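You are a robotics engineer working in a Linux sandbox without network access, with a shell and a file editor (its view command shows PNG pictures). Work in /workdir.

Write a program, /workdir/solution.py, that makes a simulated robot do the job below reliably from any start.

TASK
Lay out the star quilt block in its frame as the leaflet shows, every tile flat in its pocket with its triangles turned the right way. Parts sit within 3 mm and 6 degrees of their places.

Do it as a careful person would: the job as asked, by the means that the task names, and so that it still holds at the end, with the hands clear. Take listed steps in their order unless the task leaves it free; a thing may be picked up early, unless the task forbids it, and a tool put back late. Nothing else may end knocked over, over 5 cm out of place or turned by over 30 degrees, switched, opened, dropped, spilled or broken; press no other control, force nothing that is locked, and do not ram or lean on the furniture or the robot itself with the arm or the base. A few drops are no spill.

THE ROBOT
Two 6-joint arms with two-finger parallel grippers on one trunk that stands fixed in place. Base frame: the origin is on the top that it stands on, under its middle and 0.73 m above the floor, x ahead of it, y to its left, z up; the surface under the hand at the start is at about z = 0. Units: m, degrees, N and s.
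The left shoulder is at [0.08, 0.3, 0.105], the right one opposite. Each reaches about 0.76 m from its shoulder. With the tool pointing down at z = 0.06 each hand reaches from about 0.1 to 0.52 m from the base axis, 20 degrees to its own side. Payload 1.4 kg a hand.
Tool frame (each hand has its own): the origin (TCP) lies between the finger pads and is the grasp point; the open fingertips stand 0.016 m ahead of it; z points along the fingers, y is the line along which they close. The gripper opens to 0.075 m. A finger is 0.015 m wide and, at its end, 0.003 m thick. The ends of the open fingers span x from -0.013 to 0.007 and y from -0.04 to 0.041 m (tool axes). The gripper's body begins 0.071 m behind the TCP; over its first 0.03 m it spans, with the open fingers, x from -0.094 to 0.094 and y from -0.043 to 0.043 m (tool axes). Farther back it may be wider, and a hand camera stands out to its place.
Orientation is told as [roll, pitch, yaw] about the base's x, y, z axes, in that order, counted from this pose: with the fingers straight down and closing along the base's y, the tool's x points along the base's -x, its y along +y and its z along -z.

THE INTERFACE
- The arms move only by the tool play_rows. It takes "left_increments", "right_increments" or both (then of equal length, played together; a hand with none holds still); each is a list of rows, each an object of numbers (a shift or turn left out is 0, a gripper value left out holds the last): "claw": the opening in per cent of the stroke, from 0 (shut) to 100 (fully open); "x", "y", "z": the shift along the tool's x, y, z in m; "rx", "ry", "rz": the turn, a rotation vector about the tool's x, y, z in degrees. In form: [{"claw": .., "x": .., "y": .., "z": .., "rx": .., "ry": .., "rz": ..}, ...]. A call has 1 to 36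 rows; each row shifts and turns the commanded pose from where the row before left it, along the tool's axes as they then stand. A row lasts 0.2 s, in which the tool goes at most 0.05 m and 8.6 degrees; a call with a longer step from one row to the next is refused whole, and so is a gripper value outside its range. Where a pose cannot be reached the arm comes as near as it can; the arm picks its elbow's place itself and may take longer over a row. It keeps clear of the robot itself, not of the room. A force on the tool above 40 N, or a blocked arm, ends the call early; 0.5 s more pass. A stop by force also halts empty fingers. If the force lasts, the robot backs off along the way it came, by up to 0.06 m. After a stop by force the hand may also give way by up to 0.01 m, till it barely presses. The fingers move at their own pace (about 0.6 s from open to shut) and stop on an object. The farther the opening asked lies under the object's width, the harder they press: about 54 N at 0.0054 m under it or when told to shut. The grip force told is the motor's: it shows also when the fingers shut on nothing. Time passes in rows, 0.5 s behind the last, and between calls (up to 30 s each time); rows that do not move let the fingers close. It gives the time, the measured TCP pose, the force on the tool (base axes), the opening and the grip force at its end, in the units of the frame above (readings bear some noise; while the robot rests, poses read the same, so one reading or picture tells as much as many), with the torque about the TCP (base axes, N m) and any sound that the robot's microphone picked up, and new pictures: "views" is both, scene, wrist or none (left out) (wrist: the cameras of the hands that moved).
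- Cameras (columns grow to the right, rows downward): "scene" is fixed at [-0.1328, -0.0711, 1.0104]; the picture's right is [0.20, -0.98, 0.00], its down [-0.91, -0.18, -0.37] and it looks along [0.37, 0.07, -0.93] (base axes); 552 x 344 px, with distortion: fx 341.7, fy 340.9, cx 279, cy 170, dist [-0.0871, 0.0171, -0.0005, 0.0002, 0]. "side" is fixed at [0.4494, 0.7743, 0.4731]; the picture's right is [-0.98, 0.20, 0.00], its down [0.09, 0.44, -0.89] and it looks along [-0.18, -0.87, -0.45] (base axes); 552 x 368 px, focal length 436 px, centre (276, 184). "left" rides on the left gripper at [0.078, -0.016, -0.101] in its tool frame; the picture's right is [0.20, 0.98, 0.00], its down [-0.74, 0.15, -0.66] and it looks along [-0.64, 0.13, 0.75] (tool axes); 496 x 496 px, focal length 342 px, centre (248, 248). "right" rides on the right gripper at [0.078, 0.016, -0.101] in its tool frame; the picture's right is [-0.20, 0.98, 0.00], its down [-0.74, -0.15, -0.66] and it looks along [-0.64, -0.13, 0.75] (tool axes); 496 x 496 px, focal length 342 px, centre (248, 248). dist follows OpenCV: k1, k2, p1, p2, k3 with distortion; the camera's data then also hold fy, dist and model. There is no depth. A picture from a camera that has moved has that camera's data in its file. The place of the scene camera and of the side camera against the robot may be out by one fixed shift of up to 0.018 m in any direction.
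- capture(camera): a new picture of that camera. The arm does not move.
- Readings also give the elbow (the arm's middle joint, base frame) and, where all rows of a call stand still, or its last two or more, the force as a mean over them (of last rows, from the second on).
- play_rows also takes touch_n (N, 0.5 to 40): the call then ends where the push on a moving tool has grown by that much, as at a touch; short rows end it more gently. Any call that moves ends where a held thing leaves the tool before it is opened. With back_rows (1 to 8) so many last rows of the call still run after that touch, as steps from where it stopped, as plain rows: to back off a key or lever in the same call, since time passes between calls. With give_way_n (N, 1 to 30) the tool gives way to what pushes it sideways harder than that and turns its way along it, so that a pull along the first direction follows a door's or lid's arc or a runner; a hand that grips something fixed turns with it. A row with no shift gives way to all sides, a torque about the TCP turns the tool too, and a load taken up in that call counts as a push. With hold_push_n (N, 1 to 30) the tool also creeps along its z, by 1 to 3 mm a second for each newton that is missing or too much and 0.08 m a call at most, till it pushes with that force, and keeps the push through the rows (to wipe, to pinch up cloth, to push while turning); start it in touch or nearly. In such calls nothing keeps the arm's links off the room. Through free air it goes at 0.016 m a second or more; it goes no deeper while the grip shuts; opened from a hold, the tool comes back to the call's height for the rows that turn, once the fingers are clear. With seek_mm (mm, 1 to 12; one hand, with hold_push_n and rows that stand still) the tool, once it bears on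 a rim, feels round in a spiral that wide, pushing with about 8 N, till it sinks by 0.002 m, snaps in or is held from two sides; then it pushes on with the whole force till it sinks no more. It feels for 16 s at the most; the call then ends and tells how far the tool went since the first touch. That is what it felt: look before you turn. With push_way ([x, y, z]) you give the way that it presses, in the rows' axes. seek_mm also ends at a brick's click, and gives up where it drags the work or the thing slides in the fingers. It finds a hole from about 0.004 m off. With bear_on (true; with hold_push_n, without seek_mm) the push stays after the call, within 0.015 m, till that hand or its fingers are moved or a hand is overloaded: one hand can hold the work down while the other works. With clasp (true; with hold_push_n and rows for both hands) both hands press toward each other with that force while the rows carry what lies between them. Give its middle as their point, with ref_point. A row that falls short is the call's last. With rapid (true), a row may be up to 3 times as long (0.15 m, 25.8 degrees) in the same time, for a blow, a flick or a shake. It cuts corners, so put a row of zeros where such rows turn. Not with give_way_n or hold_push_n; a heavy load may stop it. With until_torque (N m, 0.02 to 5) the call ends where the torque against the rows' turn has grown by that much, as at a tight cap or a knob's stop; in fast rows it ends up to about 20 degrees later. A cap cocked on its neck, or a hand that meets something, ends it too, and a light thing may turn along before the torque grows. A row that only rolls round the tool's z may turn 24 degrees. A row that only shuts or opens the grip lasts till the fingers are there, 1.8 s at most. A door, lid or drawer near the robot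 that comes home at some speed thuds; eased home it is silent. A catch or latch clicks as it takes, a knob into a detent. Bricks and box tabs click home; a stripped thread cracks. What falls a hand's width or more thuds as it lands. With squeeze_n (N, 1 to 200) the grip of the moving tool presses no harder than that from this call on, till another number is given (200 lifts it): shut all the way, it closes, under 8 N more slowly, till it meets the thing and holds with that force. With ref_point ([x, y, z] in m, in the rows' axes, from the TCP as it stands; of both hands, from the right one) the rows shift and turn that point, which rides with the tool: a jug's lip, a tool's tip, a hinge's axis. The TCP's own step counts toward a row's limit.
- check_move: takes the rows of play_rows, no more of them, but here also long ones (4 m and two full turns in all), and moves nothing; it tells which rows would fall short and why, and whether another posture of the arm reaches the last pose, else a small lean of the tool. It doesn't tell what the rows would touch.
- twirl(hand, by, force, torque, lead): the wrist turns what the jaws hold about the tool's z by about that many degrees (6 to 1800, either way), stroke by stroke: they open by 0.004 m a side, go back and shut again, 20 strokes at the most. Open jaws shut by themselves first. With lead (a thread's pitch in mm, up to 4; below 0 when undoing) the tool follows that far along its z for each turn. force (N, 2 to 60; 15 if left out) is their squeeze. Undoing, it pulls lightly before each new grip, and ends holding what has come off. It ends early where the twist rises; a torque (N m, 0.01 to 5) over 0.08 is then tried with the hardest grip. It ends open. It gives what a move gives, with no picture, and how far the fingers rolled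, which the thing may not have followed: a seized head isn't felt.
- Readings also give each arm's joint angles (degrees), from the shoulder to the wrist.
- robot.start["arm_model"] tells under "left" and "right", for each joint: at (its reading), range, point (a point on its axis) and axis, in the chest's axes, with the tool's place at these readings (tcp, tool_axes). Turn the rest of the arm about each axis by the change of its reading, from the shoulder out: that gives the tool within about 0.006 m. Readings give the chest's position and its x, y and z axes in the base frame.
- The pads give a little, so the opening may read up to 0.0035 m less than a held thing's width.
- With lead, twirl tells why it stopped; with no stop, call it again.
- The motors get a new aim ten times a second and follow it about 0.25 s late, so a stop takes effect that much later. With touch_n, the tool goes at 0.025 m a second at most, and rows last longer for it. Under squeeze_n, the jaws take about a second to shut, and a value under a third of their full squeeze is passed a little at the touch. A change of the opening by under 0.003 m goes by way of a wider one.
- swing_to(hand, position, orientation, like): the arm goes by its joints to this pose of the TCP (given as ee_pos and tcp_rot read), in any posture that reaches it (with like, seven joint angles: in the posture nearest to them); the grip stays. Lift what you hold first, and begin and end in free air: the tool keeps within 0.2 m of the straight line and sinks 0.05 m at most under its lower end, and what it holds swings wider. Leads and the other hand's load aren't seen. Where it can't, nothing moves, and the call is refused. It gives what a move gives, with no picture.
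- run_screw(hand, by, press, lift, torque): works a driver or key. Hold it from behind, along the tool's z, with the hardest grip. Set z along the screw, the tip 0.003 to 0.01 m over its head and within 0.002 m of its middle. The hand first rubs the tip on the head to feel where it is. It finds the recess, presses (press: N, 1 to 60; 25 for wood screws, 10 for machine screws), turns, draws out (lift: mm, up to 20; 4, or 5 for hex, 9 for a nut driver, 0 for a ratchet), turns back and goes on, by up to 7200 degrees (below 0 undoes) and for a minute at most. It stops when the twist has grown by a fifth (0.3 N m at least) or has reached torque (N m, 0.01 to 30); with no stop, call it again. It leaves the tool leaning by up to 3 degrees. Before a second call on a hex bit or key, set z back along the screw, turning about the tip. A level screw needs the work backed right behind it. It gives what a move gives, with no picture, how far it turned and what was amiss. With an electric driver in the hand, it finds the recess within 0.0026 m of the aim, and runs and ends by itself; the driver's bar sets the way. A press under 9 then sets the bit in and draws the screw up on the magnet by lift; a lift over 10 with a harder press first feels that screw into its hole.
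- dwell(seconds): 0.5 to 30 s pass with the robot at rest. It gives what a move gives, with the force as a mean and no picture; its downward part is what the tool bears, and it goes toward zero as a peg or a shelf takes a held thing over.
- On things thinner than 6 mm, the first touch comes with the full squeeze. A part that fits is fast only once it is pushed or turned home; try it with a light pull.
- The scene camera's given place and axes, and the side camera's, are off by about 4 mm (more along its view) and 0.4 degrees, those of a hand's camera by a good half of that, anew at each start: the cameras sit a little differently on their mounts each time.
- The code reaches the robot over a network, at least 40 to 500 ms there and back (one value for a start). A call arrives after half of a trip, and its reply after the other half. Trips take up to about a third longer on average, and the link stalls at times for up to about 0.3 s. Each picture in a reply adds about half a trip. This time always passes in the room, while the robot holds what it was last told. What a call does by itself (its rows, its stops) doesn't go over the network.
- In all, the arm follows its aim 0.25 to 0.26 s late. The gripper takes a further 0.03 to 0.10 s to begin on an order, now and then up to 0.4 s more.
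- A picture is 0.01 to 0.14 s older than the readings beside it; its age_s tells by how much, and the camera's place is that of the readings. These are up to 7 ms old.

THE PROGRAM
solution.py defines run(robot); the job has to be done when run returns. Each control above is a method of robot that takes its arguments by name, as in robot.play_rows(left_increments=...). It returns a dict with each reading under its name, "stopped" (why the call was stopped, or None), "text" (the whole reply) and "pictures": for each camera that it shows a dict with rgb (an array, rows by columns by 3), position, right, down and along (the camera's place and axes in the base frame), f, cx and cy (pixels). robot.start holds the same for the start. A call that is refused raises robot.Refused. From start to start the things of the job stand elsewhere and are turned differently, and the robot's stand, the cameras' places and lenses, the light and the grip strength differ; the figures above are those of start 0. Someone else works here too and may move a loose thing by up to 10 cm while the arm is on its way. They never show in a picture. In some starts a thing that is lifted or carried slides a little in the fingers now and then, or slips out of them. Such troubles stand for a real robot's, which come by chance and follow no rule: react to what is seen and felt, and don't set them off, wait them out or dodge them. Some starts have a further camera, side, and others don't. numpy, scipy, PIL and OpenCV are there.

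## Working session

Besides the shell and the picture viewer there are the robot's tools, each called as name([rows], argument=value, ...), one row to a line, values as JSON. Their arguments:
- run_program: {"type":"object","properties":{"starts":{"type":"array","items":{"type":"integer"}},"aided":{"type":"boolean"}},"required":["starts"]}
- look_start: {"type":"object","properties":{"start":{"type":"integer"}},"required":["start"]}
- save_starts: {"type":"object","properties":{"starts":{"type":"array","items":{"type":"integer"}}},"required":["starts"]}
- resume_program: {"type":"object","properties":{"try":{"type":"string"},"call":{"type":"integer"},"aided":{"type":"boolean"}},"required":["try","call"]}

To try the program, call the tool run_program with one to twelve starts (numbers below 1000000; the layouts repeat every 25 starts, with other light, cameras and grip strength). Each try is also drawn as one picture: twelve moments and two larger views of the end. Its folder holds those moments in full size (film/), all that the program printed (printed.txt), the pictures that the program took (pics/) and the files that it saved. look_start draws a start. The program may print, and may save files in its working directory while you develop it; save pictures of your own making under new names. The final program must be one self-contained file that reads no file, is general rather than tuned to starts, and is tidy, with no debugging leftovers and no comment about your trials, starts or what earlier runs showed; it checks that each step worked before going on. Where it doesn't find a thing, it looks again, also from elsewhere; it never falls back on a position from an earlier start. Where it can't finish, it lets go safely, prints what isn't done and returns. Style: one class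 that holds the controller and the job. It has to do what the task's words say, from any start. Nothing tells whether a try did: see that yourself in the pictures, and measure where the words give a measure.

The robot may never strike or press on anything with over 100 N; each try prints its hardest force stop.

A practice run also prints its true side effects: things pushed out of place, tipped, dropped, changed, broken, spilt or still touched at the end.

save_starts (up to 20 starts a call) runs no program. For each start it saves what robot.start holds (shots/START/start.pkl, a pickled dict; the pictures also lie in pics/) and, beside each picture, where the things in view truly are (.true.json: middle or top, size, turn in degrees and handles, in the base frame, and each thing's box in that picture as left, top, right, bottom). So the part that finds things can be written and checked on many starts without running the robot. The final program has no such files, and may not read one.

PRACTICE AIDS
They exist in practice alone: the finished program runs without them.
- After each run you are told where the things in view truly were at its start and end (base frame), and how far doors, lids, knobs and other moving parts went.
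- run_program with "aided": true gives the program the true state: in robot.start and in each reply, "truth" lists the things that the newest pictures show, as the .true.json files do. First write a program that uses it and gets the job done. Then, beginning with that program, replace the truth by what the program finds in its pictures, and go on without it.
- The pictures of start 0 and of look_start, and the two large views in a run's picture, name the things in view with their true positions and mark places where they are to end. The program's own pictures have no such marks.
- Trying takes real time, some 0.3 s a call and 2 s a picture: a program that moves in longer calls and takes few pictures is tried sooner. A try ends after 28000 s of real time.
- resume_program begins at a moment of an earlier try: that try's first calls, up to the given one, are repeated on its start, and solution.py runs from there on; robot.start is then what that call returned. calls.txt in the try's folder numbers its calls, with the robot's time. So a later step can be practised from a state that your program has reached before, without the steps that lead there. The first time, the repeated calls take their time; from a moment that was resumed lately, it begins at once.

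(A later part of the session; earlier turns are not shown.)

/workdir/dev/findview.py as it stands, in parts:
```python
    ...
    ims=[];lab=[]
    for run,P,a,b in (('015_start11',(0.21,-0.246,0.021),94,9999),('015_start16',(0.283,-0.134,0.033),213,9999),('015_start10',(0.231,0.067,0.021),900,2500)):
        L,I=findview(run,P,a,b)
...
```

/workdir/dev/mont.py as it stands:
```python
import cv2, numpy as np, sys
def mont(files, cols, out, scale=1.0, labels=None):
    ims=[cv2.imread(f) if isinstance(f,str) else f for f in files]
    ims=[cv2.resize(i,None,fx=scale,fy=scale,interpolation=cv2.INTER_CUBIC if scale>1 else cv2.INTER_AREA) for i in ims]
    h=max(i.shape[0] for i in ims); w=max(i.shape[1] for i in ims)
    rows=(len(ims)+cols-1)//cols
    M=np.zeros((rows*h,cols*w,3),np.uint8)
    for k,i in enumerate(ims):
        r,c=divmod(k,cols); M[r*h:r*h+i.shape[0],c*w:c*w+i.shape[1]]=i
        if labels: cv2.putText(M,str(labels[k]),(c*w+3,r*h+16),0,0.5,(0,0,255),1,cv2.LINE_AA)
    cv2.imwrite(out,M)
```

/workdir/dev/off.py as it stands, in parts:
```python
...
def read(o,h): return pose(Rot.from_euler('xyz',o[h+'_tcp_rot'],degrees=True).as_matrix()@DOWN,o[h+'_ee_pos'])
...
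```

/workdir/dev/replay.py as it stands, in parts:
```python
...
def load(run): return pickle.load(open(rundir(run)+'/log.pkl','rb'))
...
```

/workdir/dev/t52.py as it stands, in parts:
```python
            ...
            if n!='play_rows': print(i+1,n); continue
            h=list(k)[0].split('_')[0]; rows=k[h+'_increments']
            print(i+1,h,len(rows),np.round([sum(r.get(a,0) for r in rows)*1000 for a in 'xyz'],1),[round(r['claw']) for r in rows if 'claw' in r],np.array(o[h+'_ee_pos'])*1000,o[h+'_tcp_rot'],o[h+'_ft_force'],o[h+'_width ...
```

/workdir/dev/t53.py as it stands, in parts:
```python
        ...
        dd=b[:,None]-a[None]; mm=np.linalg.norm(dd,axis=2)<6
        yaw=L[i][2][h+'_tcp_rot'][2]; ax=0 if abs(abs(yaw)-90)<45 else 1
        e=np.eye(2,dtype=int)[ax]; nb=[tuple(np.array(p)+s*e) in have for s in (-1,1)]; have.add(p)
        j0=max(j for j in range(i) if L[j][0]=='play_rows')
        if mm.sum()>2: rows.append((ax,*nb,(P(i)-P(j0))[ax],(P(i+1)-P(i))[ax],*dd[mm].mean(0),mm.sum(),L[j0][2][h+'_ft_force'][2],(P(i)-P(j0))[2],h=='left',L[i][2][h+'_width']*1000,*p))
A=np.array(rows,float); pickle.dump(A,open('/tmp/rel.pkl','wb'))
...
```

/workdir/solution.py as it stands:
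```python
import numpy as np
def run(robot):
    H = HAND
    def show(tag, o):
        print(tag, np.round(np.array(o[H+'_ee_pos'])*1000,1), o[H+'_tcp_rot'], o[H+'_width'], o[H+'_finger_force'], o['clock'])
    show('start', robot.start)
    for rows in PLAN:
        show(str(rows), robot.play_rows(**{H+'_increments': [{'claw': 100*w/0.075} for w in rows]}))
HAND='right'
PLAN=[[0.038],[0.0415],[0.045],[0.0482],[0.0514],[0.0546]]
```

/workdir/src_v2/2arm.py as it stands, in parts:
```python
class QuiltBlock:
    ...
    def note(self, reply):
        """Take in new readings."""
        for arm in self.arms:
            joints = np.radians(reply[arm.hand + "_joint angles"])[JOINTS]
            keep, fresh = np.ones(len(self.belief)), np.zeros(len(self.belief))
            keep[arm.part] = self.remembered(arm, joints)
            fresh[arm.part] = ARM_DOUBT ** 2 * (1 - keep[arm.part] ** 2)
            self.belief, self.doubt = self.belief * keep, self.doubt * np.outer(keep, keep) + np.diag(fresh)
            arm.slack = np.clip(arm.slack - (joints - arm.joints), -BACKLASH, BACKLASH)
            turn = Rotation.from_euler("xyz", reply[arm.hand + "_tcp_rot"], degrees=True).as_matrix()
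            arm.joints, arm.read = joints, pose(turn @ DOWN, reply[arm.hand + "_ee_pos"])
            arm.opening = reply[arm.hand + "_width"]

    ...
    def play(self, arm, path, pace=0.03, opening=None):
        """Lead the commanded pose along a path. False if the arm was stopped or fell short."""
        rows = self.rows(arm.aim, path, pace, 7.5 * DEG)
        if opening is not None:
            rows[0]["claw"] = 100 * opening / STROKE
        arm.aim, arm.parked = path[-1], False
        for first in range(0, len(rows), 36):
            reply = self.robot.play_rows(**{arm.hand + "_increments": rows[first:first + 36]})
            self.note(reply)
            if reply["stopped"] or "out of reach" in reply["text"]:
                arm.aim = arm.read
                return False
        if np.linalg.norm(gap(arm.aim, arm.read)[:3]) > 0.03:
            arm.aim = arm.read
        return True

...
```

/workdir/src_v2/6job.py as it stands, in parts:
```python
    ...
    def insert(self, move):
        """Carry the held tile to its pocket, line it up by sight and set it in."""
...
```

View /workdir/view/a.png

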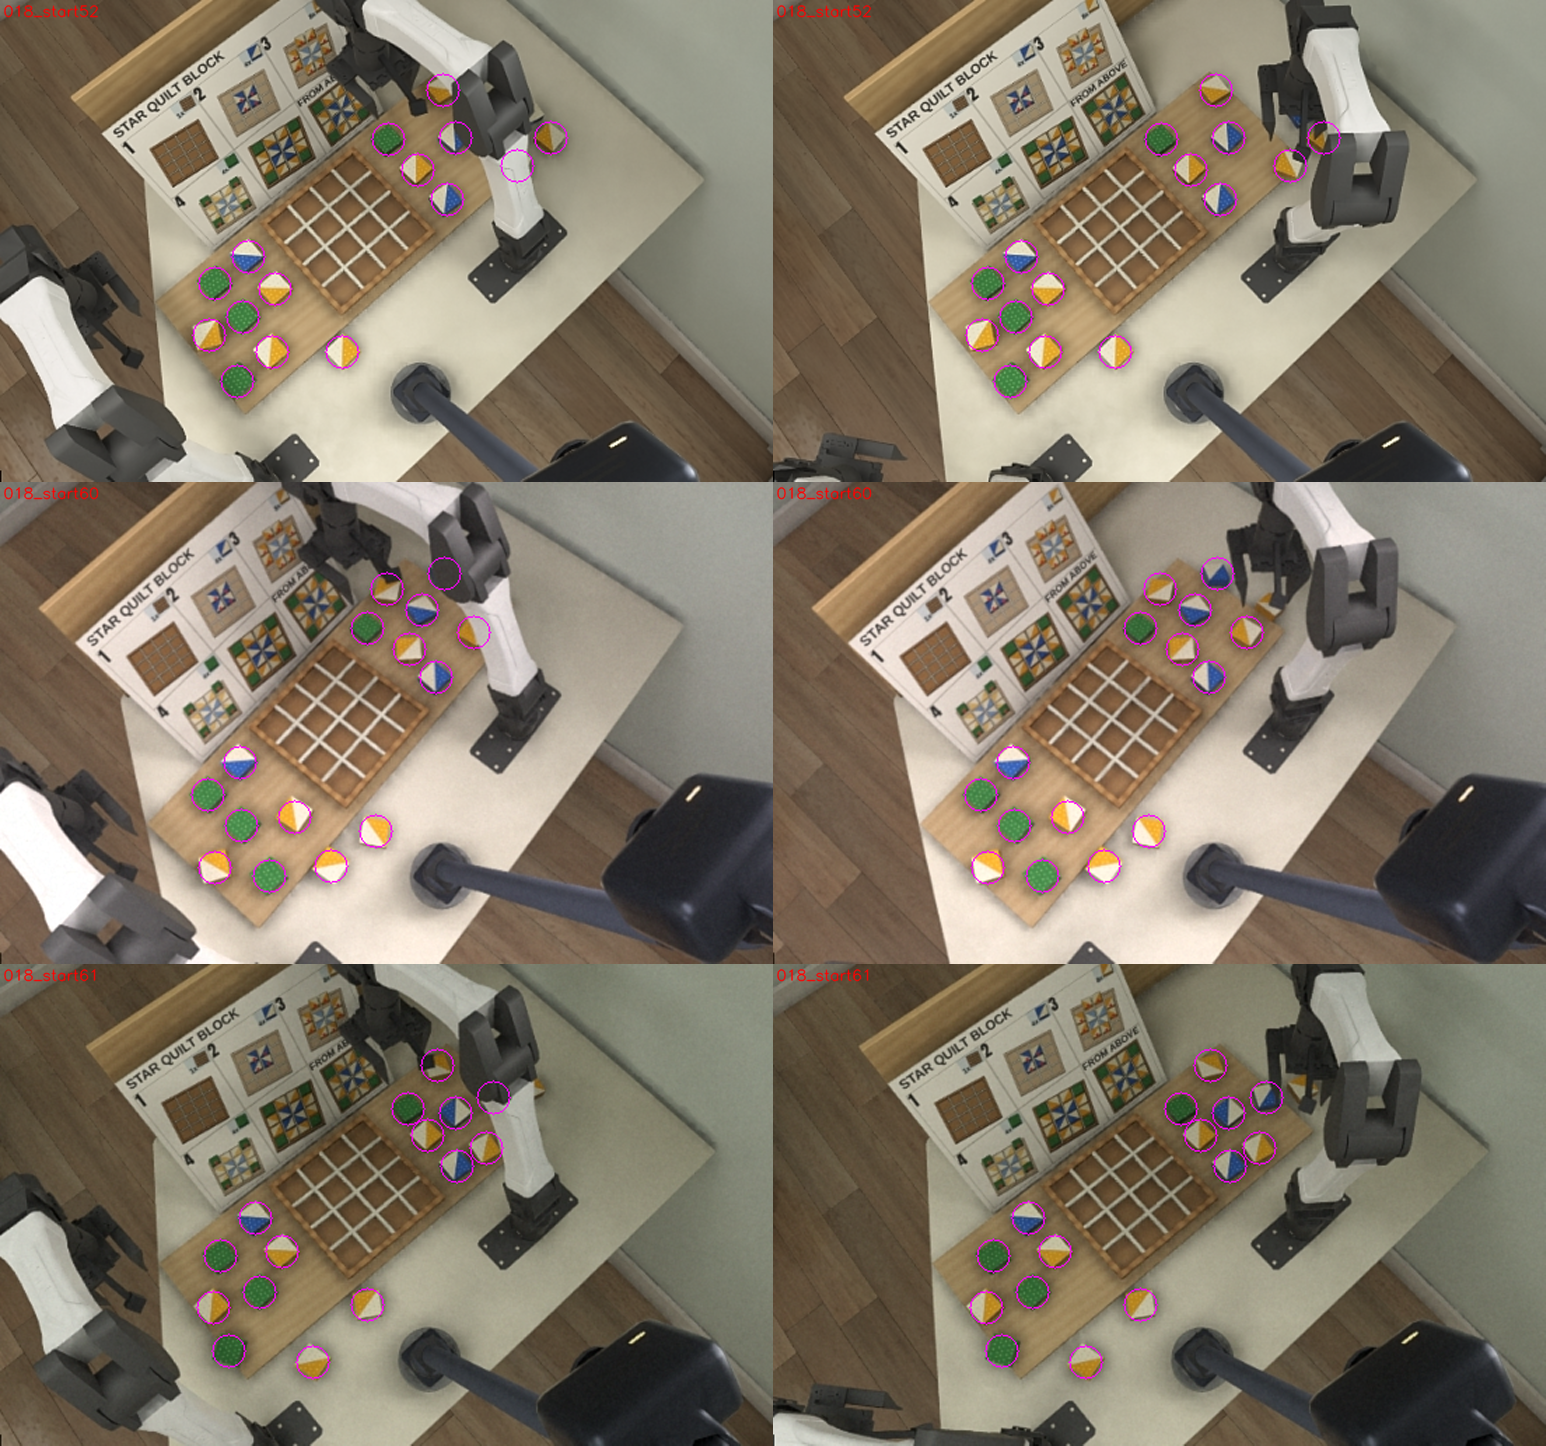

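```bash
cd /workdir/dev && cat > t55.py <<'E'
import pickle,glob,numpy as np
np.set_printoptions(suppress=True,precision=1,linewidth=170)
R=[r for f in sorted(glob.glob('/tmp/lag_*')) for r in pickle.load(open(f,'rb'))]
for name,sel in (('before',lambda r:r[-1]==0),('after short',lambda r:r[-1]>0)):
    A=np.array([r[3:] for r in R if r[0]=='travel' and sel(r)],float)
    print(name,len(A)); print(np.percentile(A[:,1:7]*np.r_[[1000]*3,[57.3]*3],[0,2.5,16,50,84,97.5,100],axis=0))
E
python t55.py; grep -h "clock" ../runs/018_start61/*.txt | head -2; python - <<'E'
import sys; sys.path.insert(0,'/workdir/dev')
from replay import *
L=load('018_start61')
for n in ('start','play_rows','capture','check_move'):
    o=[l[2] for l in L if l[0]==n][0]; print(n,[k for k in o if not k.startswith(('left_','right_'))])
E
```

```text
before 506
[[-6.3 -4.3 -4.1 -0.9 -0.9 -1. ]
 [-3.9 -2.8 -2.7 -0.6 -0.6 -0.6]
 [-1.8 -1.5 -1.2 -0.3 -0.3 -0.3]
 [-0.2  0.   0.3  0.   0.   0. ]
 [ 1.2  1.3  2.2  0.3  0.2  0.4]
 [ 3.1  2.7  4.8  0.6  0.5  0.6]
 [ 4.9  4.2  7.2  1.   0.9  0.9]]
after short 239
[[ -8.7 -11.9  -7.6  -2.8  -1.1  -0.9]
 [ -7.2 -10.5  -4.1  -2.5  -0.7  -0.7]
 [ -5.   -9.4  -0.6  -2.3  -0.4  -0.5]
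 [ -2.2  -6.    8.1  -1.6   0.5   0. ]
 [  0.6   0.6  21.4   0.1   1.    0.3]
 [  3.2   2.6  25.    0.6   1.4   0.6]
 [  6.2   4.2  28.3   0.9   1.5   0.7]]
start ['stopped', 'text', 'clock', 'chest position', 'chest axes', 'truth', 'pictures', 'arm_model']
play_rows ['stopped', 'text', 'clock', "left joints allow a turn about the tool's z of", 'chest position', 'chest axes', 'truth', 'pictures']
capture ['stopped', 'text', 'taken', 'truth', 'pictures']
check_move ['stopped', 'text', 'every row is in reach', 'truth', 'pictures']
```

```bash
cd /workdir/dev && cat > t56.py <<'E'
from replay import *
import re
for f in sorted(glob.glob('/workdir/runs/01[0158]*/notes.txt')):
    run=f.split('/')[-2]
    cs=[int(l.split()[0]) for l in open(f) if ' SHORT ' in l]
    if not cs or run=='015_start10': continue
    L=load(run)
    for c in cs[:2]:
        print('==',run,c,re.sub(r'.*can: ','',[l for l in L[c-1][2]['text'].split('\n') if 'out of reach' in l][0])[:150])
        for i in range(c-3,c+2):
            n,k,o=L[i]
            if n!='play_rows': continue
            h=list(k)[0].split('_')[0]; rows=k[h+'_increments']
            print('  ',i+1,h,len(rows),np.round([sum(r.get(a,0) for r in rows)*1000 for a in 'xyz'],1),np.array(o[h+'_ee_pos'])*1000,o[h+'_tcp_rot'],o[h+'_ft_force'],o[h+'_joint angles'][4])
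E
python t56.py | head -70
```

```text
== 010_start0 543 row 2 (row 2: the arm would meet the robot's body; short by 0.005 m and 0.0 degrees)
   541 left 1 [-1.7  0.5  1. ] [222.  317.4  54.8] [-0.4, -0.4, 2.6] [-1.8, -1.0, -0.4] 60.4
   543 left 2 [ 0.5 -0.1 19.7] [222.7 317.2  39.4] [-0.4, -0.8, 2.5] [0.6, 0.3, 1.5] 56.2
   544 left 3 [ -0.6  -0.3 -42.8] [220.8 316.6  78.9] [-0.4, -0.3, 2.6] [1.3, -0.9, -1.8] 66.4
== 010_start15 225 row 3 (row 3: the arm would meet the robot's body; short by 0.006 m and 0.0 degrees)
   223 right 3 [-5.7  0.5 27.3] [ 162.3 -199.5   52.9] [-2.1, 11.0, 62.3] [-0.3, 0.3, 0.5] 66.5
   225 right 3 [-3.1  1.9 21. ] [ 161.4 -201.    37. ] [-2.5, 11.2, 62.0] [0.0, 0.5, 2.0] 62.6
   226 right 3 [  8.2  -1.8 -41.4] [ 160.6 -200.6   77.8] [-2.3, 11.8, 62.0] [-1.7, -1.9, -2.7] 73.2
== 010_start15 506 row 2 (row 2: the arm would meet the robot's body; short by 0.004 m and 0.0 degrees)
   504 right 1 [-1.1  0.1 -0.3] [ 136.1 -432.3   42.9] [-1.3, -4.1, -68.7] [-3.1, 2.7, -3.4] 56.2
   506 right 2 [ 0.9  0.  18.4] [ 136.8 -434.8   28.6] [-1.0, -4.6, -68.9] [3.0, -2.8, 1.2] 52.0
   507 right 4 [ -4.4  -0.9 -54.3] [ 136.6 -434.3   79.5] [-1.1, -4.3, -69.0] [0.1, -0.1, -2.2] 65.1
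== 011_start32 230 row 1 (row 1: the arm would meet the robot's body; short by 0.005 m and 0.0 degrees)
   228 right 1 [-1.1 -2.4  1.2] [ 129.7 -453.5   52.5] [8.7, -9.1, -53.2] [0.7, -4.4, 2.0] 56.3
   230 right 2 [-0.4  0.2 19.9] [ 130.8 -455.1   48. ] [8.1, -9.7, -53.4] [-1.1, -2.2, 0.5] 54.5
   231 right 3 [ -6.1   5.1 -35.5] [ 130.5 -453.6   82.4] [8.3, -9.2, -53.5] [0.0, 0.5, -2.1] 63.4
== 011_start45 363 row 4 (row 4: the arm would meet the robot's body; short by 0.004 m and 0.0 degrees)
   361 left 6 [19.  86.6 -3.2] [160.6 322.4  86.8] [-9.1, 5.3, 45.9] [2.9, 0.3, 0.6] 74.9
   363 left 4 [ 1.4 14.4 30. ] [151.7 319.   66.7] [-11.3, 7.4, 47.5] [6.4, -1.2, 4.5] 71.6
   364 left 2 [  2.7  -4.1 -20.3] [151.1 322.2  79.7] [-11.0, 6.5, 45.7] [0.9, -0.5, -1.1] 74.7
   365 left 1 [ 1.  -1.5 -7.7] [150.5 322.5  88. ] [-11.1, 6.1, 45.0] [0.7, 3.1, 0.9] 76.7
== 011_start48 436 row 2 (row 2: the arm would meet the robot's body; short by 0.009 m and 0.0 degrees)
   434 left 1 [-1.9  0.7  0.5] [220.  320.5  56. ] [0.0, -1.7, -0.2] [0.6, -0.7, 0.0] 60.1
   436 left 2 [-1.  -0.7 19.2] [221.7 320.1  48.4] [0.1, -2.0, -0.4] [-0.2, -0.7, 0.7] 57.9
   437 left 3 [ -1.3   0.1 -37.3] [220.1 319.7  82.3] [0.1, -1.6, -0.4] [-1.5, 1.3, -2.0] 66.6
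== 015_start16 222 row 1 (row 1: the arm would meet the robot's body; short by 0.004 m and 0.0 degrees)
   221 right 2 [ 4.6  0.4 18.4] [ 225.9 -387.7   35. ] [0.4, -15.2, -6.5] [1.1, -0.2, 1.4] 45.3
   222 right 1 [2.8 1.1 2.1] [ 225.9 -387.5   35. ] [0.4, -15.1, -6.5] [-0.6, -0.4, 0.3] 45.3
   223 right 4 [-13.4   0.3 -49.7] [ 225.2 -386.5   82.5] [0.6, -14.8, -6.6] [0.5, 0.7, -2.0] 57.6
== 015_start16 294 row 1 (row 1: the arm would meet the robot's body; short by 0.007 m and 0.0 degrees)
   292 left 1 [-1.4 -1.5  0.7] [134.4 197.1  49.4] [-1.4, -13.1, -29.5] [-0.6, -1.8, 1.3] 58.2
   294 left 2 [-1.1 -0.4 18.9] [135.2 197.   47.8] [-1.4, -13.2, -29.5] [-0.4, 0.3, 0.7] 57.6
   295 left 3 [ -7.8  -0.8 -33.4] [135.2 196.6  79. ] [-1.3, -13.2, -29.6] [-0.4, 2.1, -2.8] 65.0
== 018_start50 570 row 1 (row 1: the arm would meet the robot's body; short by 0.008 m and 0.0 degrees)
   568 right 10 [102.5  28.2  60.9] [ 161.  -308.4   81.4] [2.8, 14.9, -54.0] [3.9, -1.5, 2.0] 76.8
   570 right 3 [-2.3 -4.1 23.9] [ 161.  -308.8   81.6] [2.9, 14.8, -54.1] [2.1, 0.5, -0.3] 76.8
== 018_start53 346 row 3 (row 3: the arm would meet the robot's body; short by 0.003 m and 0.0 degrees)
   344 left 3 [ 5.7  2.7 27.4] [220.5 268.9  57.6] [-0.1, -8.5, -2.6] [-1.4, 0.8, 0.7] 56.5
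   346 left 3 [ 3.4 -0.1 20.2] [219.9 269.3  40.6] [0.0, -8.5, -2.6] [0.5, 0.9, 2.5] 52.2
   347 left 3 [ -6.2   0.  -41.2] [218.1 269.2  80. ] [-0.1, -8.2, -2.4] [-0.6, 0.6, -1.4] 62.4
== 018_start55 451 row 2 (row 2: joint 4 at its end (1 is at the shoulder); short by 0.006 m and 0.0 degrees)
   449 right 1 [0 0 0] [304.3 133.7  43.2] [-0.9, -11.9, 107.9] [7.1, 13.6, 1.9] 76.1
   450 right 3 [ -2.5  -0.2 -11.7] [303.  134.3  58.1] [-1.5, -12.3, 108.1] [-2.6, -6.4, -1.6] 78.8
   451 right 2 [ -5.3  -0.3 -24.8] [308.2 142.5  75.4] [-3.1, -13.7, 108.5] [-3.0, -5.5, -2.7] 85.2
   452 right 1 [-1.8 -0.4 -7.4] [310.7 144.2  82.8] [-4.1, -14.6, 108.6] [3.2, 6.1, -1.3] 85.2
== 018_start59 402 row 2 (row 2: joint 4 at its end (1 is at the shoulder); short by 0.005 m and 0.0 degrees)
   401 right 20 [ 97.4 -93.5  47.1] [ 330.5 -237.    87.2] [-1.5, 15.7, -7.8] [-7.4, -1.9, -2.0] 83.2
   402 right 4 [  0.   0. -24.] [ 335.6 -236.4  104.6] [-1.4, 15.8, -7.8] [-2.6, 0.2, -1.8] 87.6
   403 right 2 [  4.6  -0.4 -16.3] [ 335.7 -236.8  105.6] [-1.7, 15.6, -7.7] [0.1, -0.3, 0.8] 87.7
   404 right 2 [  4.3  -0.5 -15.3] [ 335.5 -236.5  105.7] [-1.7, 15.7, -7.6] [0.3, 0.3, -0.1] 87.8
== 018_start59 403 row 1 (row 1: joint 4 at its end (1 is at the shoulder); short by 0.008 m and 0.0 degrees)
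   401 right 20 [ 97.4 -93.5  47.1] [ 330.5 -237.    87.2] [-1.5, 15.7, -7.8] [-7.4, -1.9, -2.0] 83.2
   402 right 4 [  0.   0. -24.] [ 335.6 -236.4  104.6] [-1.4, 15.8, -7.8] [-2.6, 0.2, -1.8] 87.6
   403 right 2 [  4.6  -0.4 -16.3] [ 335.7 -236.8  105.6] [-1.7, 15.6, -7.7] [0.1, -0.3, 0.8] 87.7
   404 right 2 [  4.3  -0.5 -15.3] [ 335.5 -236.5  105.7] [-1.7, 15.7, -7.6] [0.3, 0.3, -0.1] 87.8
== 018_start61 312 row 4 (row 4: the arm would meet the robot's body; short by 0.004 m and 1.0 degrees)
   310 right 16 [-152.5  277.    41.6] [107.5 152.3  94. ] [4.2, -11.2, 22.7] [-0.8, -12.0, -3.9] 73.3
   312 right 5 [ 4.7  6.  39.4] [110.  158.7  69. ] [4.5, -11.7, 19.0] [1.1, 8.6, 2.8] 68.2
   313 right 2 [ -4.9   1.9 -23.8] [108.8 158.5  90.6] [4.5, -11.7, 19.2] [-0.9, -12.1, -3.2] 73.4
```

```bash
cd /workdir && awk '$1>=135 && $1<=190' runs/018_start57/notes.txt | cut -c1-170; echo; awk '$1>=284 && $1<=336' runs/018_start60/notes.txt | cut -c1-170; echo; awk '$1>=474 && $1<=567' runs/018_start52/notes.txt | cut -c1-170
```

```text
135   look right loc sup 118/0.87 strain 2 [-0.1  0.2 -0.2 -0.1  0.3  0. ] meas 3 tiles 16  cpu 0.1
135  let go (-26.8 -26.1 29.0 y90.1 t0.0) seated known
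135  insert True
135 PLAN gold right (297.9 -36.5 20.6 y90.7 t0.0)   grasp 3 (0, 0, 0) -> (1, 3) cpu 0.1
138   look right loc sup 72/0.96 strain 4 [ 1.1  2.1  0.6  0.4 -0.2  0. ] meas 2 tiles 16  cpu 0.1
142     settle True 4 [-0.3  0.   1.4  0.1 -0.  -0.1]
143   look right loc sup 57/0.98 strain 1 [ 0.2 -0.1  0.2  0.1  0.  -0. ] meas 2 tiles 16  cpu 0.1
145     settle True 2 [ 1.  -1.4 -0.6 -0.1  0.4  0.1]
148  pick True width 0.043
151   look right loc sup 89/0.87 strain 2 [-0.2 -0.7 -0.2 -0.2 -0.2  0.1] meas 1 tiles 15 held True (23.6 -81.2 64.7 y0.3 t0.4) cpu 0.1
153     settle True 2 [-0.2  0.5 -2.6 -0.   0.4  0.5]
154     settle True 1 [ 0.3  0.7 -1.6 -0.1 -0.2  0.3]
155   look right loc sup 71/0.78 strain 2 [-0.1 -0.5 -0.1 -0.1 -0.  -0.1] meas 2 tiles 15 held True (25.9 -79.0 41.7 y-0.1 t0.4) cpu 0.1
157     lower 2 [-0.4 -1.5 -2.8 -0.1 -0.3 -0.3] press [-0.7 -2.3 10. ] [1.2, -1.4, 7.1]
158   look right loc sup 64/0.89 strain 4 [-0.2  0.8 -0.8 -0.   0.1  0.1] meas 0 tiles 15 held True (26.7 -78.0 32.2 y-0.1 t0.5) cpu 0.1
162   look right loc sup 94/0.92 strain 1 [-0.1  0.1 -0.  -0.1  0.1  0.1] meas 3 tiles 16  cpu 0.1
162  let go (26.5 -79.2 29.8 y-0.2 t4.8) loose known
162  insert False
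166   look right loc sup 186/0.92 strain 5 [ 1.  -0.8 -0.2 -0.2 -0.  -0.1] meas 1 tiles 16  cpu 0.1
166 PLAN gold right (319.3 -284.2 29.6 y-1.3 t5.7)  wary grasp 1 ('STRAY', array([10.,  0.,  0.])) ->  cpu 0.0
169   look right loc sup 195/0.95 strain 4 [-0.3 -1.1  0.4 -0.2  0.1 -0. ] meas 1 tiles 16  cpu 0.1
171     settle True 2 [-0.3 -1.2  0.8  0.1  0.1 -0.1]
172   look right loc sup 138/0.89 strain 1 [-0.9 -0.4  0.4 -0.   0.1 -0.1] meas 3 tiles 16  cpu 0.1
175     settle True 3 [-0.6  1.1  0.8  0.  -0.4  0.2]
178  pick True width 0.043
181   look right loc sup 50/0.93 strain 5 [-0.1 -1.1 -1.7 -0.1  0.2 -0. ] meas 1 tiles 15 held True (1.7 -240.2 106.4 y0.7 t0.4) cpu 0.2
182     settle True 1 [ 0.5  2.7 -1.5  0.   0.2  0.1]
185     lower 3 [ 0.9  2.4 -1.2  0.8  0.2  0.2] press [ 0.  -2.6  7.4] [1.3, -1.1, 5.7]
189   look right loc sup 68/0.93 strain 4 [-0.2 -1.4 -0.7 -0.1  0.1 -0. ] meas 3 tiles 16  cpu 0.1
189  let go (-0.6 -246.2 22.4 y-0.3 t0.0) loose known
189 PLAN gold right (289.5 -374.3 21.6 y-179.3 t0.0)  wary grasp 1 (0, 0, 0) -> (3, 2) cpu 0.1

284   INJECTED DROP 9 (342.6 -72.5 81.4 y-21.7 t169.2)
285  insert False
289   look right loc sup 153/0.71 strain 1 [-1.2 -0.6 -0.4 -0.2  0.2  0.1] meas 4 tiles 15  cpu 0.2
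289 PLAN blue right (323.3 -81.9 30.7 y-92.4 t4.8)  wary grasp 2 ('STRAY', array([0., 0., 0.])) ->  cpu 0.0
292   look right loc sup 140/0.71 strain 7 [ 2.3 -0.1  1.4  0.2 -0.3 -0.1] meas 3 tiles 15  cpu 1.1
292  pick False width 0.0749
292 PLAN gold right (129.4 8.1 19.0 y-148.1 t0.0) rough wary grasp 3 (-10, 0, 0) -> (0, 1) cpu 0.1
295   look right NOLOC sup 0/0.00 strain 0 [ 0.  0.  0.  0. -0.  0.] meas 1 tiles 15  cpu 0.1
300     settle True 5 [0.1 0.7 1.7 0.3 0.3 0.1]
301   look right NOLOC sup 0/0.00 strain 0 [ 0.  0.  0.  0. -0. -0.] meas 1 tiles 15  cpu 1.2
305     settle True 4 [-0.5 -0.6 -1.9 -0.2 -0.   0.1]
306   look right NOLOC sup 0/0.00 strain 0 [-0. -0. -0. -0.  0. -0.] meas 1 tiles 15  cpu 0.1
308     settle True 2 [-0.6 -1.2 -0.6 -0.3  0.   0.3]
311  pick True width 0.0429
314   look right loc sup 73/0.75 strain 1 [ 0.2 -0.7 -0.6 -0.   0.  -0.1] meas 0 tiles 14 held True (75.2 27.6 108.4 y91.1 t1.9) cpu 1.1
315     settle True 1 [-0.6  0.4 -2.7 -0.1  0.1  0.4]
316     settle True 1 [-0.8 -0.3  1.1  0.1 -0.1  0.4]
317   look right loc sup 49/0.59 strain 4 [-0.6  0.9 -1.  -0.   0.1  0.1] meas 1 tiles 14 held True (79.4 26.1 40.5 y89.1 t0.7) cpu 0.2
318     lower 1 [-1.4  0.5 -0.2  0.4 -0.4  0.9] press [0.6 1.1 7.1] [0.3, 0.8, 2.5]
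319   look right NOLOC sup 38/0.54 strain 0 [ 0.6 -0.2  0.1  0.1 -0.1  0. ] meas 1 tiles 15 held True (80.3 25.6 29.0 y88.9 t0.5) cpu 0.5
319  insert False
324   look right NOLOC sup 14/0.53 strain 2 [ 1.3  3.1  3.1  0.4 -0.2 -0.9] meas 2 tiles 15 held True (9.0 164.2 110.1 y134.8 t1.9) cpu 1.5
325     settle True 1 [ 1.1  1.2  2.3  0.2 -0.3  0.1]
327     lower 2 [ 0.3 -0.8 -0.5 -0.1  0.  -0. ] press [ 1.4 -0.7  9.1] [-2.4, -3.6, 0.2]
331   look right NOLOC sup 11/0.48 strain 0 [ 0.3  1.9  1.6  0.2 -0.1 -0.4] meas 3 tiles 16  cpu 1.4
331  let go (5.4 167.3 22.1 y136.4 t0.0) loose known
334   look right loc sup 154/0.78 strain 1 [-1.1 -0.5 -1.1 -0.2  0.4  0.1] meas 3 tiles 16  cpu 1.0
334 PLAN blue right (330.4 -36.7 39.0 y-147.3 t0.0)  wary grasp 1 ('STRAY', array([0., 0., 0.])) ->  cpu 0.0

474   INJECTED DROP 19 (242.8 -66.6 85.9 y39.2 t179.5)
475  insert False
481   look right loc sup 152/0.72 strain 3 [ 0.  -1.3  0.9 -0.1  0.  -0.2] meas 2 tiles 15  cpu 0.1
481 PLAN gold right (398.2 -422.7 19.1 y83.0 t0.0) rough wary grasp 0 (0, 0, 0) -> (3, 1) cpu 0.0
484   look right loc sup 31/0.94 strain 10 [ 0.6 -1.4 -2.3 -0.2  0.2 -0. ] meas 1 tiles 15  cpu 0.1
484  pick False width 0.0749
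484 PLAN gold right (383.6 -428.9 22.4 y80.3 t0.0)  wary grasp 0 (0, 0, 0) -> (3, 1) cpu 0.0
487   look right loc sup 30/0.84 strain 1 [ 0.1 -0.3 -0.8 -0.   0.1 -0. ] meas 1 tiles 15  cpu 0.1
489     settle True 2 [ 1.   0.2  1.  -0.1 -0.2  0.5]
490   look right NOLOC sup 0/0.00 strain 0 [ 0. -0.  0. -0. -0. -0.] meas 1 tiles 15  cpu 0.1
492     settle True 2 [-0.6  0.8 -0.2 -0.   0.2  0.2]
495  pick True width 0.043
498   look right loc sup 125/0.77 strain 1 [-0.6  0.   1.   0.2 -0.1 -0. ] meas 0 tiles 14 held True (-77.3 23.9 105.1 y0.3 t1.2) cpu 0.1
499     settle True 1 [ 0.8  0.6 -2.5 -0.1  0.1  0. ]
500     settle True 1 [ 0.1 -0.6 -1.4 -0.3  0.3  0. ]
501   look right loc sup 100/0.83 strain 1 [-0.2  0.7  0.4  0.1 -0.   0.1] meas 0 tiles 14 held True (-78.7 26.3 41.2 y-0.1 t0.5) cpu 0.1
502     lower 1 [ 3.5  0.6 -6.7 -0.1 -0.2  0. ] press [-4.5 -2.6 13.4] [-0.6, 0.9, 6.4]
503   look right loc sup 81/0.78 strain 9 [ 0.8 -0.6  0.2  0.1 -0.2 -0.2] meas 2 tiles 14 held True (-82.9 25.8 35.6 y0.1 t0.3) cpu 0.1
509     settle True 5 [-0.5 -0.1 -0.7  0.2  0.1  0. ]
510   look right loc sup 93/0.77 strain 3 [-0.9  0.3  0.   0.1  0.   0.2] meas 1 tiles 14 held True (-77.7 26.0 40.6 y-0.2 t0.7) cpu 0.1
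511     lower 1 [ 4.2  1.1 -5.9 -0.4 -1.5  0.2] press [-5.4 -2.1 12.6] [0.7, 2.0, 8.0]
512   look right loc sup 77/0.80 strain 10 [ 0.7 -0.8 -0.2  0.1 -0.2 -0.1] meas 2 tiles 14 held True (-83.8 25.5 35.0 y-0.1 t1.1) cpu 0.1
518     settle True 5 [-1.   0.2  0.4 -0.   0.2 -0.1]
519   look right loc sup 91/0.78 strain 1 [-0.2  0.2  0.2  0.   0.1  0.1] meas 1 tiles 14 held True (-77.7 25.9 39.3 y0.2 t0.3) cpu 0.1
520     settle True 1 [-0.5  0.   0.6  0.  -0.2  0.2]
521   look right loc sup 94/0.79 strain 1 [-0.3  0.1  0.1  0.  -0.   0.1] meas 1 tiles 14 held True (-78.2 26.2 39.4 y-0.3 t0.2) cpu 0.1
522     lower 1 [ 4.1  0.5 -6.   0.1 -1.   0.1] press [-3.9 -2.2 11.1] [1.3, 2.0, 5.3]
523   look right loc sup 78/0.80 strain 2 [ 0.4 -0.1 -0.2  0.1 -0.1 -0.1] meas 2 tiles 14 held True (-83.2 25.5 35.1 y-0.2 t0.6) cpu 0.1
528     settle True 4 [-0.3  0.4 -0.3  0.1  0.2  0.1]
529   look right loc sup 93/0.78 strain 2 [-0.7  0.2 -0.1  0.   0.1  0.1] meas 1 tiles 14 held True (-78.0 25.7 40.4 y-0.0 t0.3) cpu 0.1
530     lower 1 [ 2.6  1.1 -6.3 -0.3 -1.  -0.1] press [-4.9 -1.2 10.2] [-1.1, 0.6, 5.1]
531   look right loc sup 78/0.78 strain 8 [ 0.9 -0.7 -0.1  0.  -0.2 -0.2] meas 2 tiles 14 held True (-82.2 25.4 35.4 y0.1 t0.6) cpu 0.1
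532  insert False
536   look right NOLOC sup 3/1.00 strain 0 [ 0.   0.2  0.2  0.1 -0.   0. ] meas 0 tiles 14 held True (-166.7 5.1 105.3 y179.7 t1.0) cpu 0.1
537     settle True 1 [ 1.4  0.3 -2.4  0.2  0.  -0.2]
538     lower 1 [ 1.4  0.6 -0.1  0.2  0.  -0.3] press [-1.3 -2.2  5.6] [-0.7, -1.0, 2.5]
542   look right NOLOC sup 2/1.00 strain 0 [ 0.   0.2  0.3  0.1 -0.   0. ] meas 1 tiles 15  cpu 0.1
542  let go (-169.2 4.3 9.8 y-179.1 t0.0) loose known
545   look right loc sup 123/0.69 strain 1 [ 0.1 -0.2  1.2  0.1 -0.1 -0.1] meas 2 tiles 15  cpu 0.1
545 PLAN gold right (138.3 -100.9 9.0 y179.2 t0.0)  wary grasp 2 (-10, 0, 0) -> (0, 2) cpu 0.0
548   look right loc sup 214/0.81 strain 2 [ 0.8 -0.1  0.8  0.2 -0.1  0. ] meas 1 tiles 15  cpu 0.1
550     settle True 2 [ 0.5  0.3 -0.2 -0.   0.  -0.1]
551   look right loc sup 76/0.85 strain 1 [ 0.1  0.8 -0.2  0.1 -0.1 -0. ] meas 2 tiles 15  cpu 0.1
552     settle True 1 [-0.5 -0.6 -0.6  0.   0.3  0.2]
555  pick True width 0.043
558   look right loc sup 92/0.81 strain 1 [ 0.8  0.7 -0.8 -0.   0.   0.1] meas 1 tiles 14 held True (74.7 -28.2 109.1 y-179.7 t0.3) cpu 0.2
559     settle True 1 [-0.2 -0.3 -1.8  0.1 -0.  -0.4]
560     settle True 1 [-0.5  0.2 -0.   0.  -0.1 -0.1]
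561   look right loc sup 57/0.71 strain 0 [ 0.3  0.2  0.5  0.  -0.1  0. ] meas 2 tiles 14 held True (78.8 -26.6 39.7 y179.9 t0.3) cpu 0.1
562     lower 1 [-0.4 -0.2 -0.1  0.  -0.4  0.1] press [-1.3 -1.6  6.8] [0.0, 0.4, 1.3]
563   look right loc sup 49/0.64 strain 1 [ 0.2  0.5 -0.2  0.  -0.  -0. ] meas 1 tiles 14 held True (79.3 -26.3 29.2 y179.8 t0.6) cpu 0.1
567   look right loc sup 86/0.83 strain 2 [ 0.5  0.5  0.  -0.  -0.1  0.3] meas 2 tiles 15  cpu 0.1
567  let go (78.8 -26.8 29.0 y179.9 t0.0) seated known
567  insert True
567 PLAN gold None 0
```

```bash
cd /workdir/dev && cat > t57.py <<'E'
import glob,re,numpy as np
np.set_printoptions(suppress=True,precision=1,linewidth=170)
out=[]
for f in sorted(glob.glob('/workdir/runs/01[0158]*/notes.txt')):
    if '015_start10' in f: continue
    L=open(f).read().split('\n')
    for i,l in enumerate(L[:-4]):
        m=re.search(r'held True \((\S+) (\S+) (\S+) y(\S+) t(\S+)\)',L[i+1])
        if ' lower ' in l and m:
            proud=float(m[3])-29+np.radians(float(m[5]))*26
            res='again' if ' let go' not in L[i+3] else 'seated' if 'seated' in L[i+3] else 'loose'
            out.append((proud,res,f.split('/')[-2],l.split()[0]))
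for r in ('seated','loose','again'):
    p=np.array([o[0] for o in out if o[1]==r]); print(r,len(p),np.histogram(p,[-5,0,.5,1,1.5,2,2.5,3,3.5,4,5,6,8,30])[0])
print([o for o in out if o[1]=='loose'])
E
python t57.py
```

```text
seated 541 [ 85 257 134  38  20   5   2   0   0   0   0   0   0]
loose 10 [1 4 2 0 1 0 0 2 0 0 0 0 0]
again 59 [ 0  1  0  0  0  0  0  0  5 12  4  5 32]
[(np.float64(0.5537856055185271), 'loose', '010_start1', '124'), (np.float64(0.07227136331111611), 'loose', '010_start1', '207'), (np.float64(0.32689280275926424), 'loose', '010_start1', '385'), (np.float64(0.5268928027592635), 'loose', '010_start1', '498'), (np.float64(-0.163864318344443), 'loose', '010_start15', '634'), (np.float64(0.23613568165555912), 'loose', '010_start15', '694'), (np.float64(0.2722713633111154), 'loose', '010_start3', '525'), (np.float64(1.7890854532444609), 'loose', '015_start12', '319'), (np.float64(3.033628179866691), 'loose', '015_start18', '235'), (np.float64(3.4268928027592658), 'loose', '018_start57', '157')]
```

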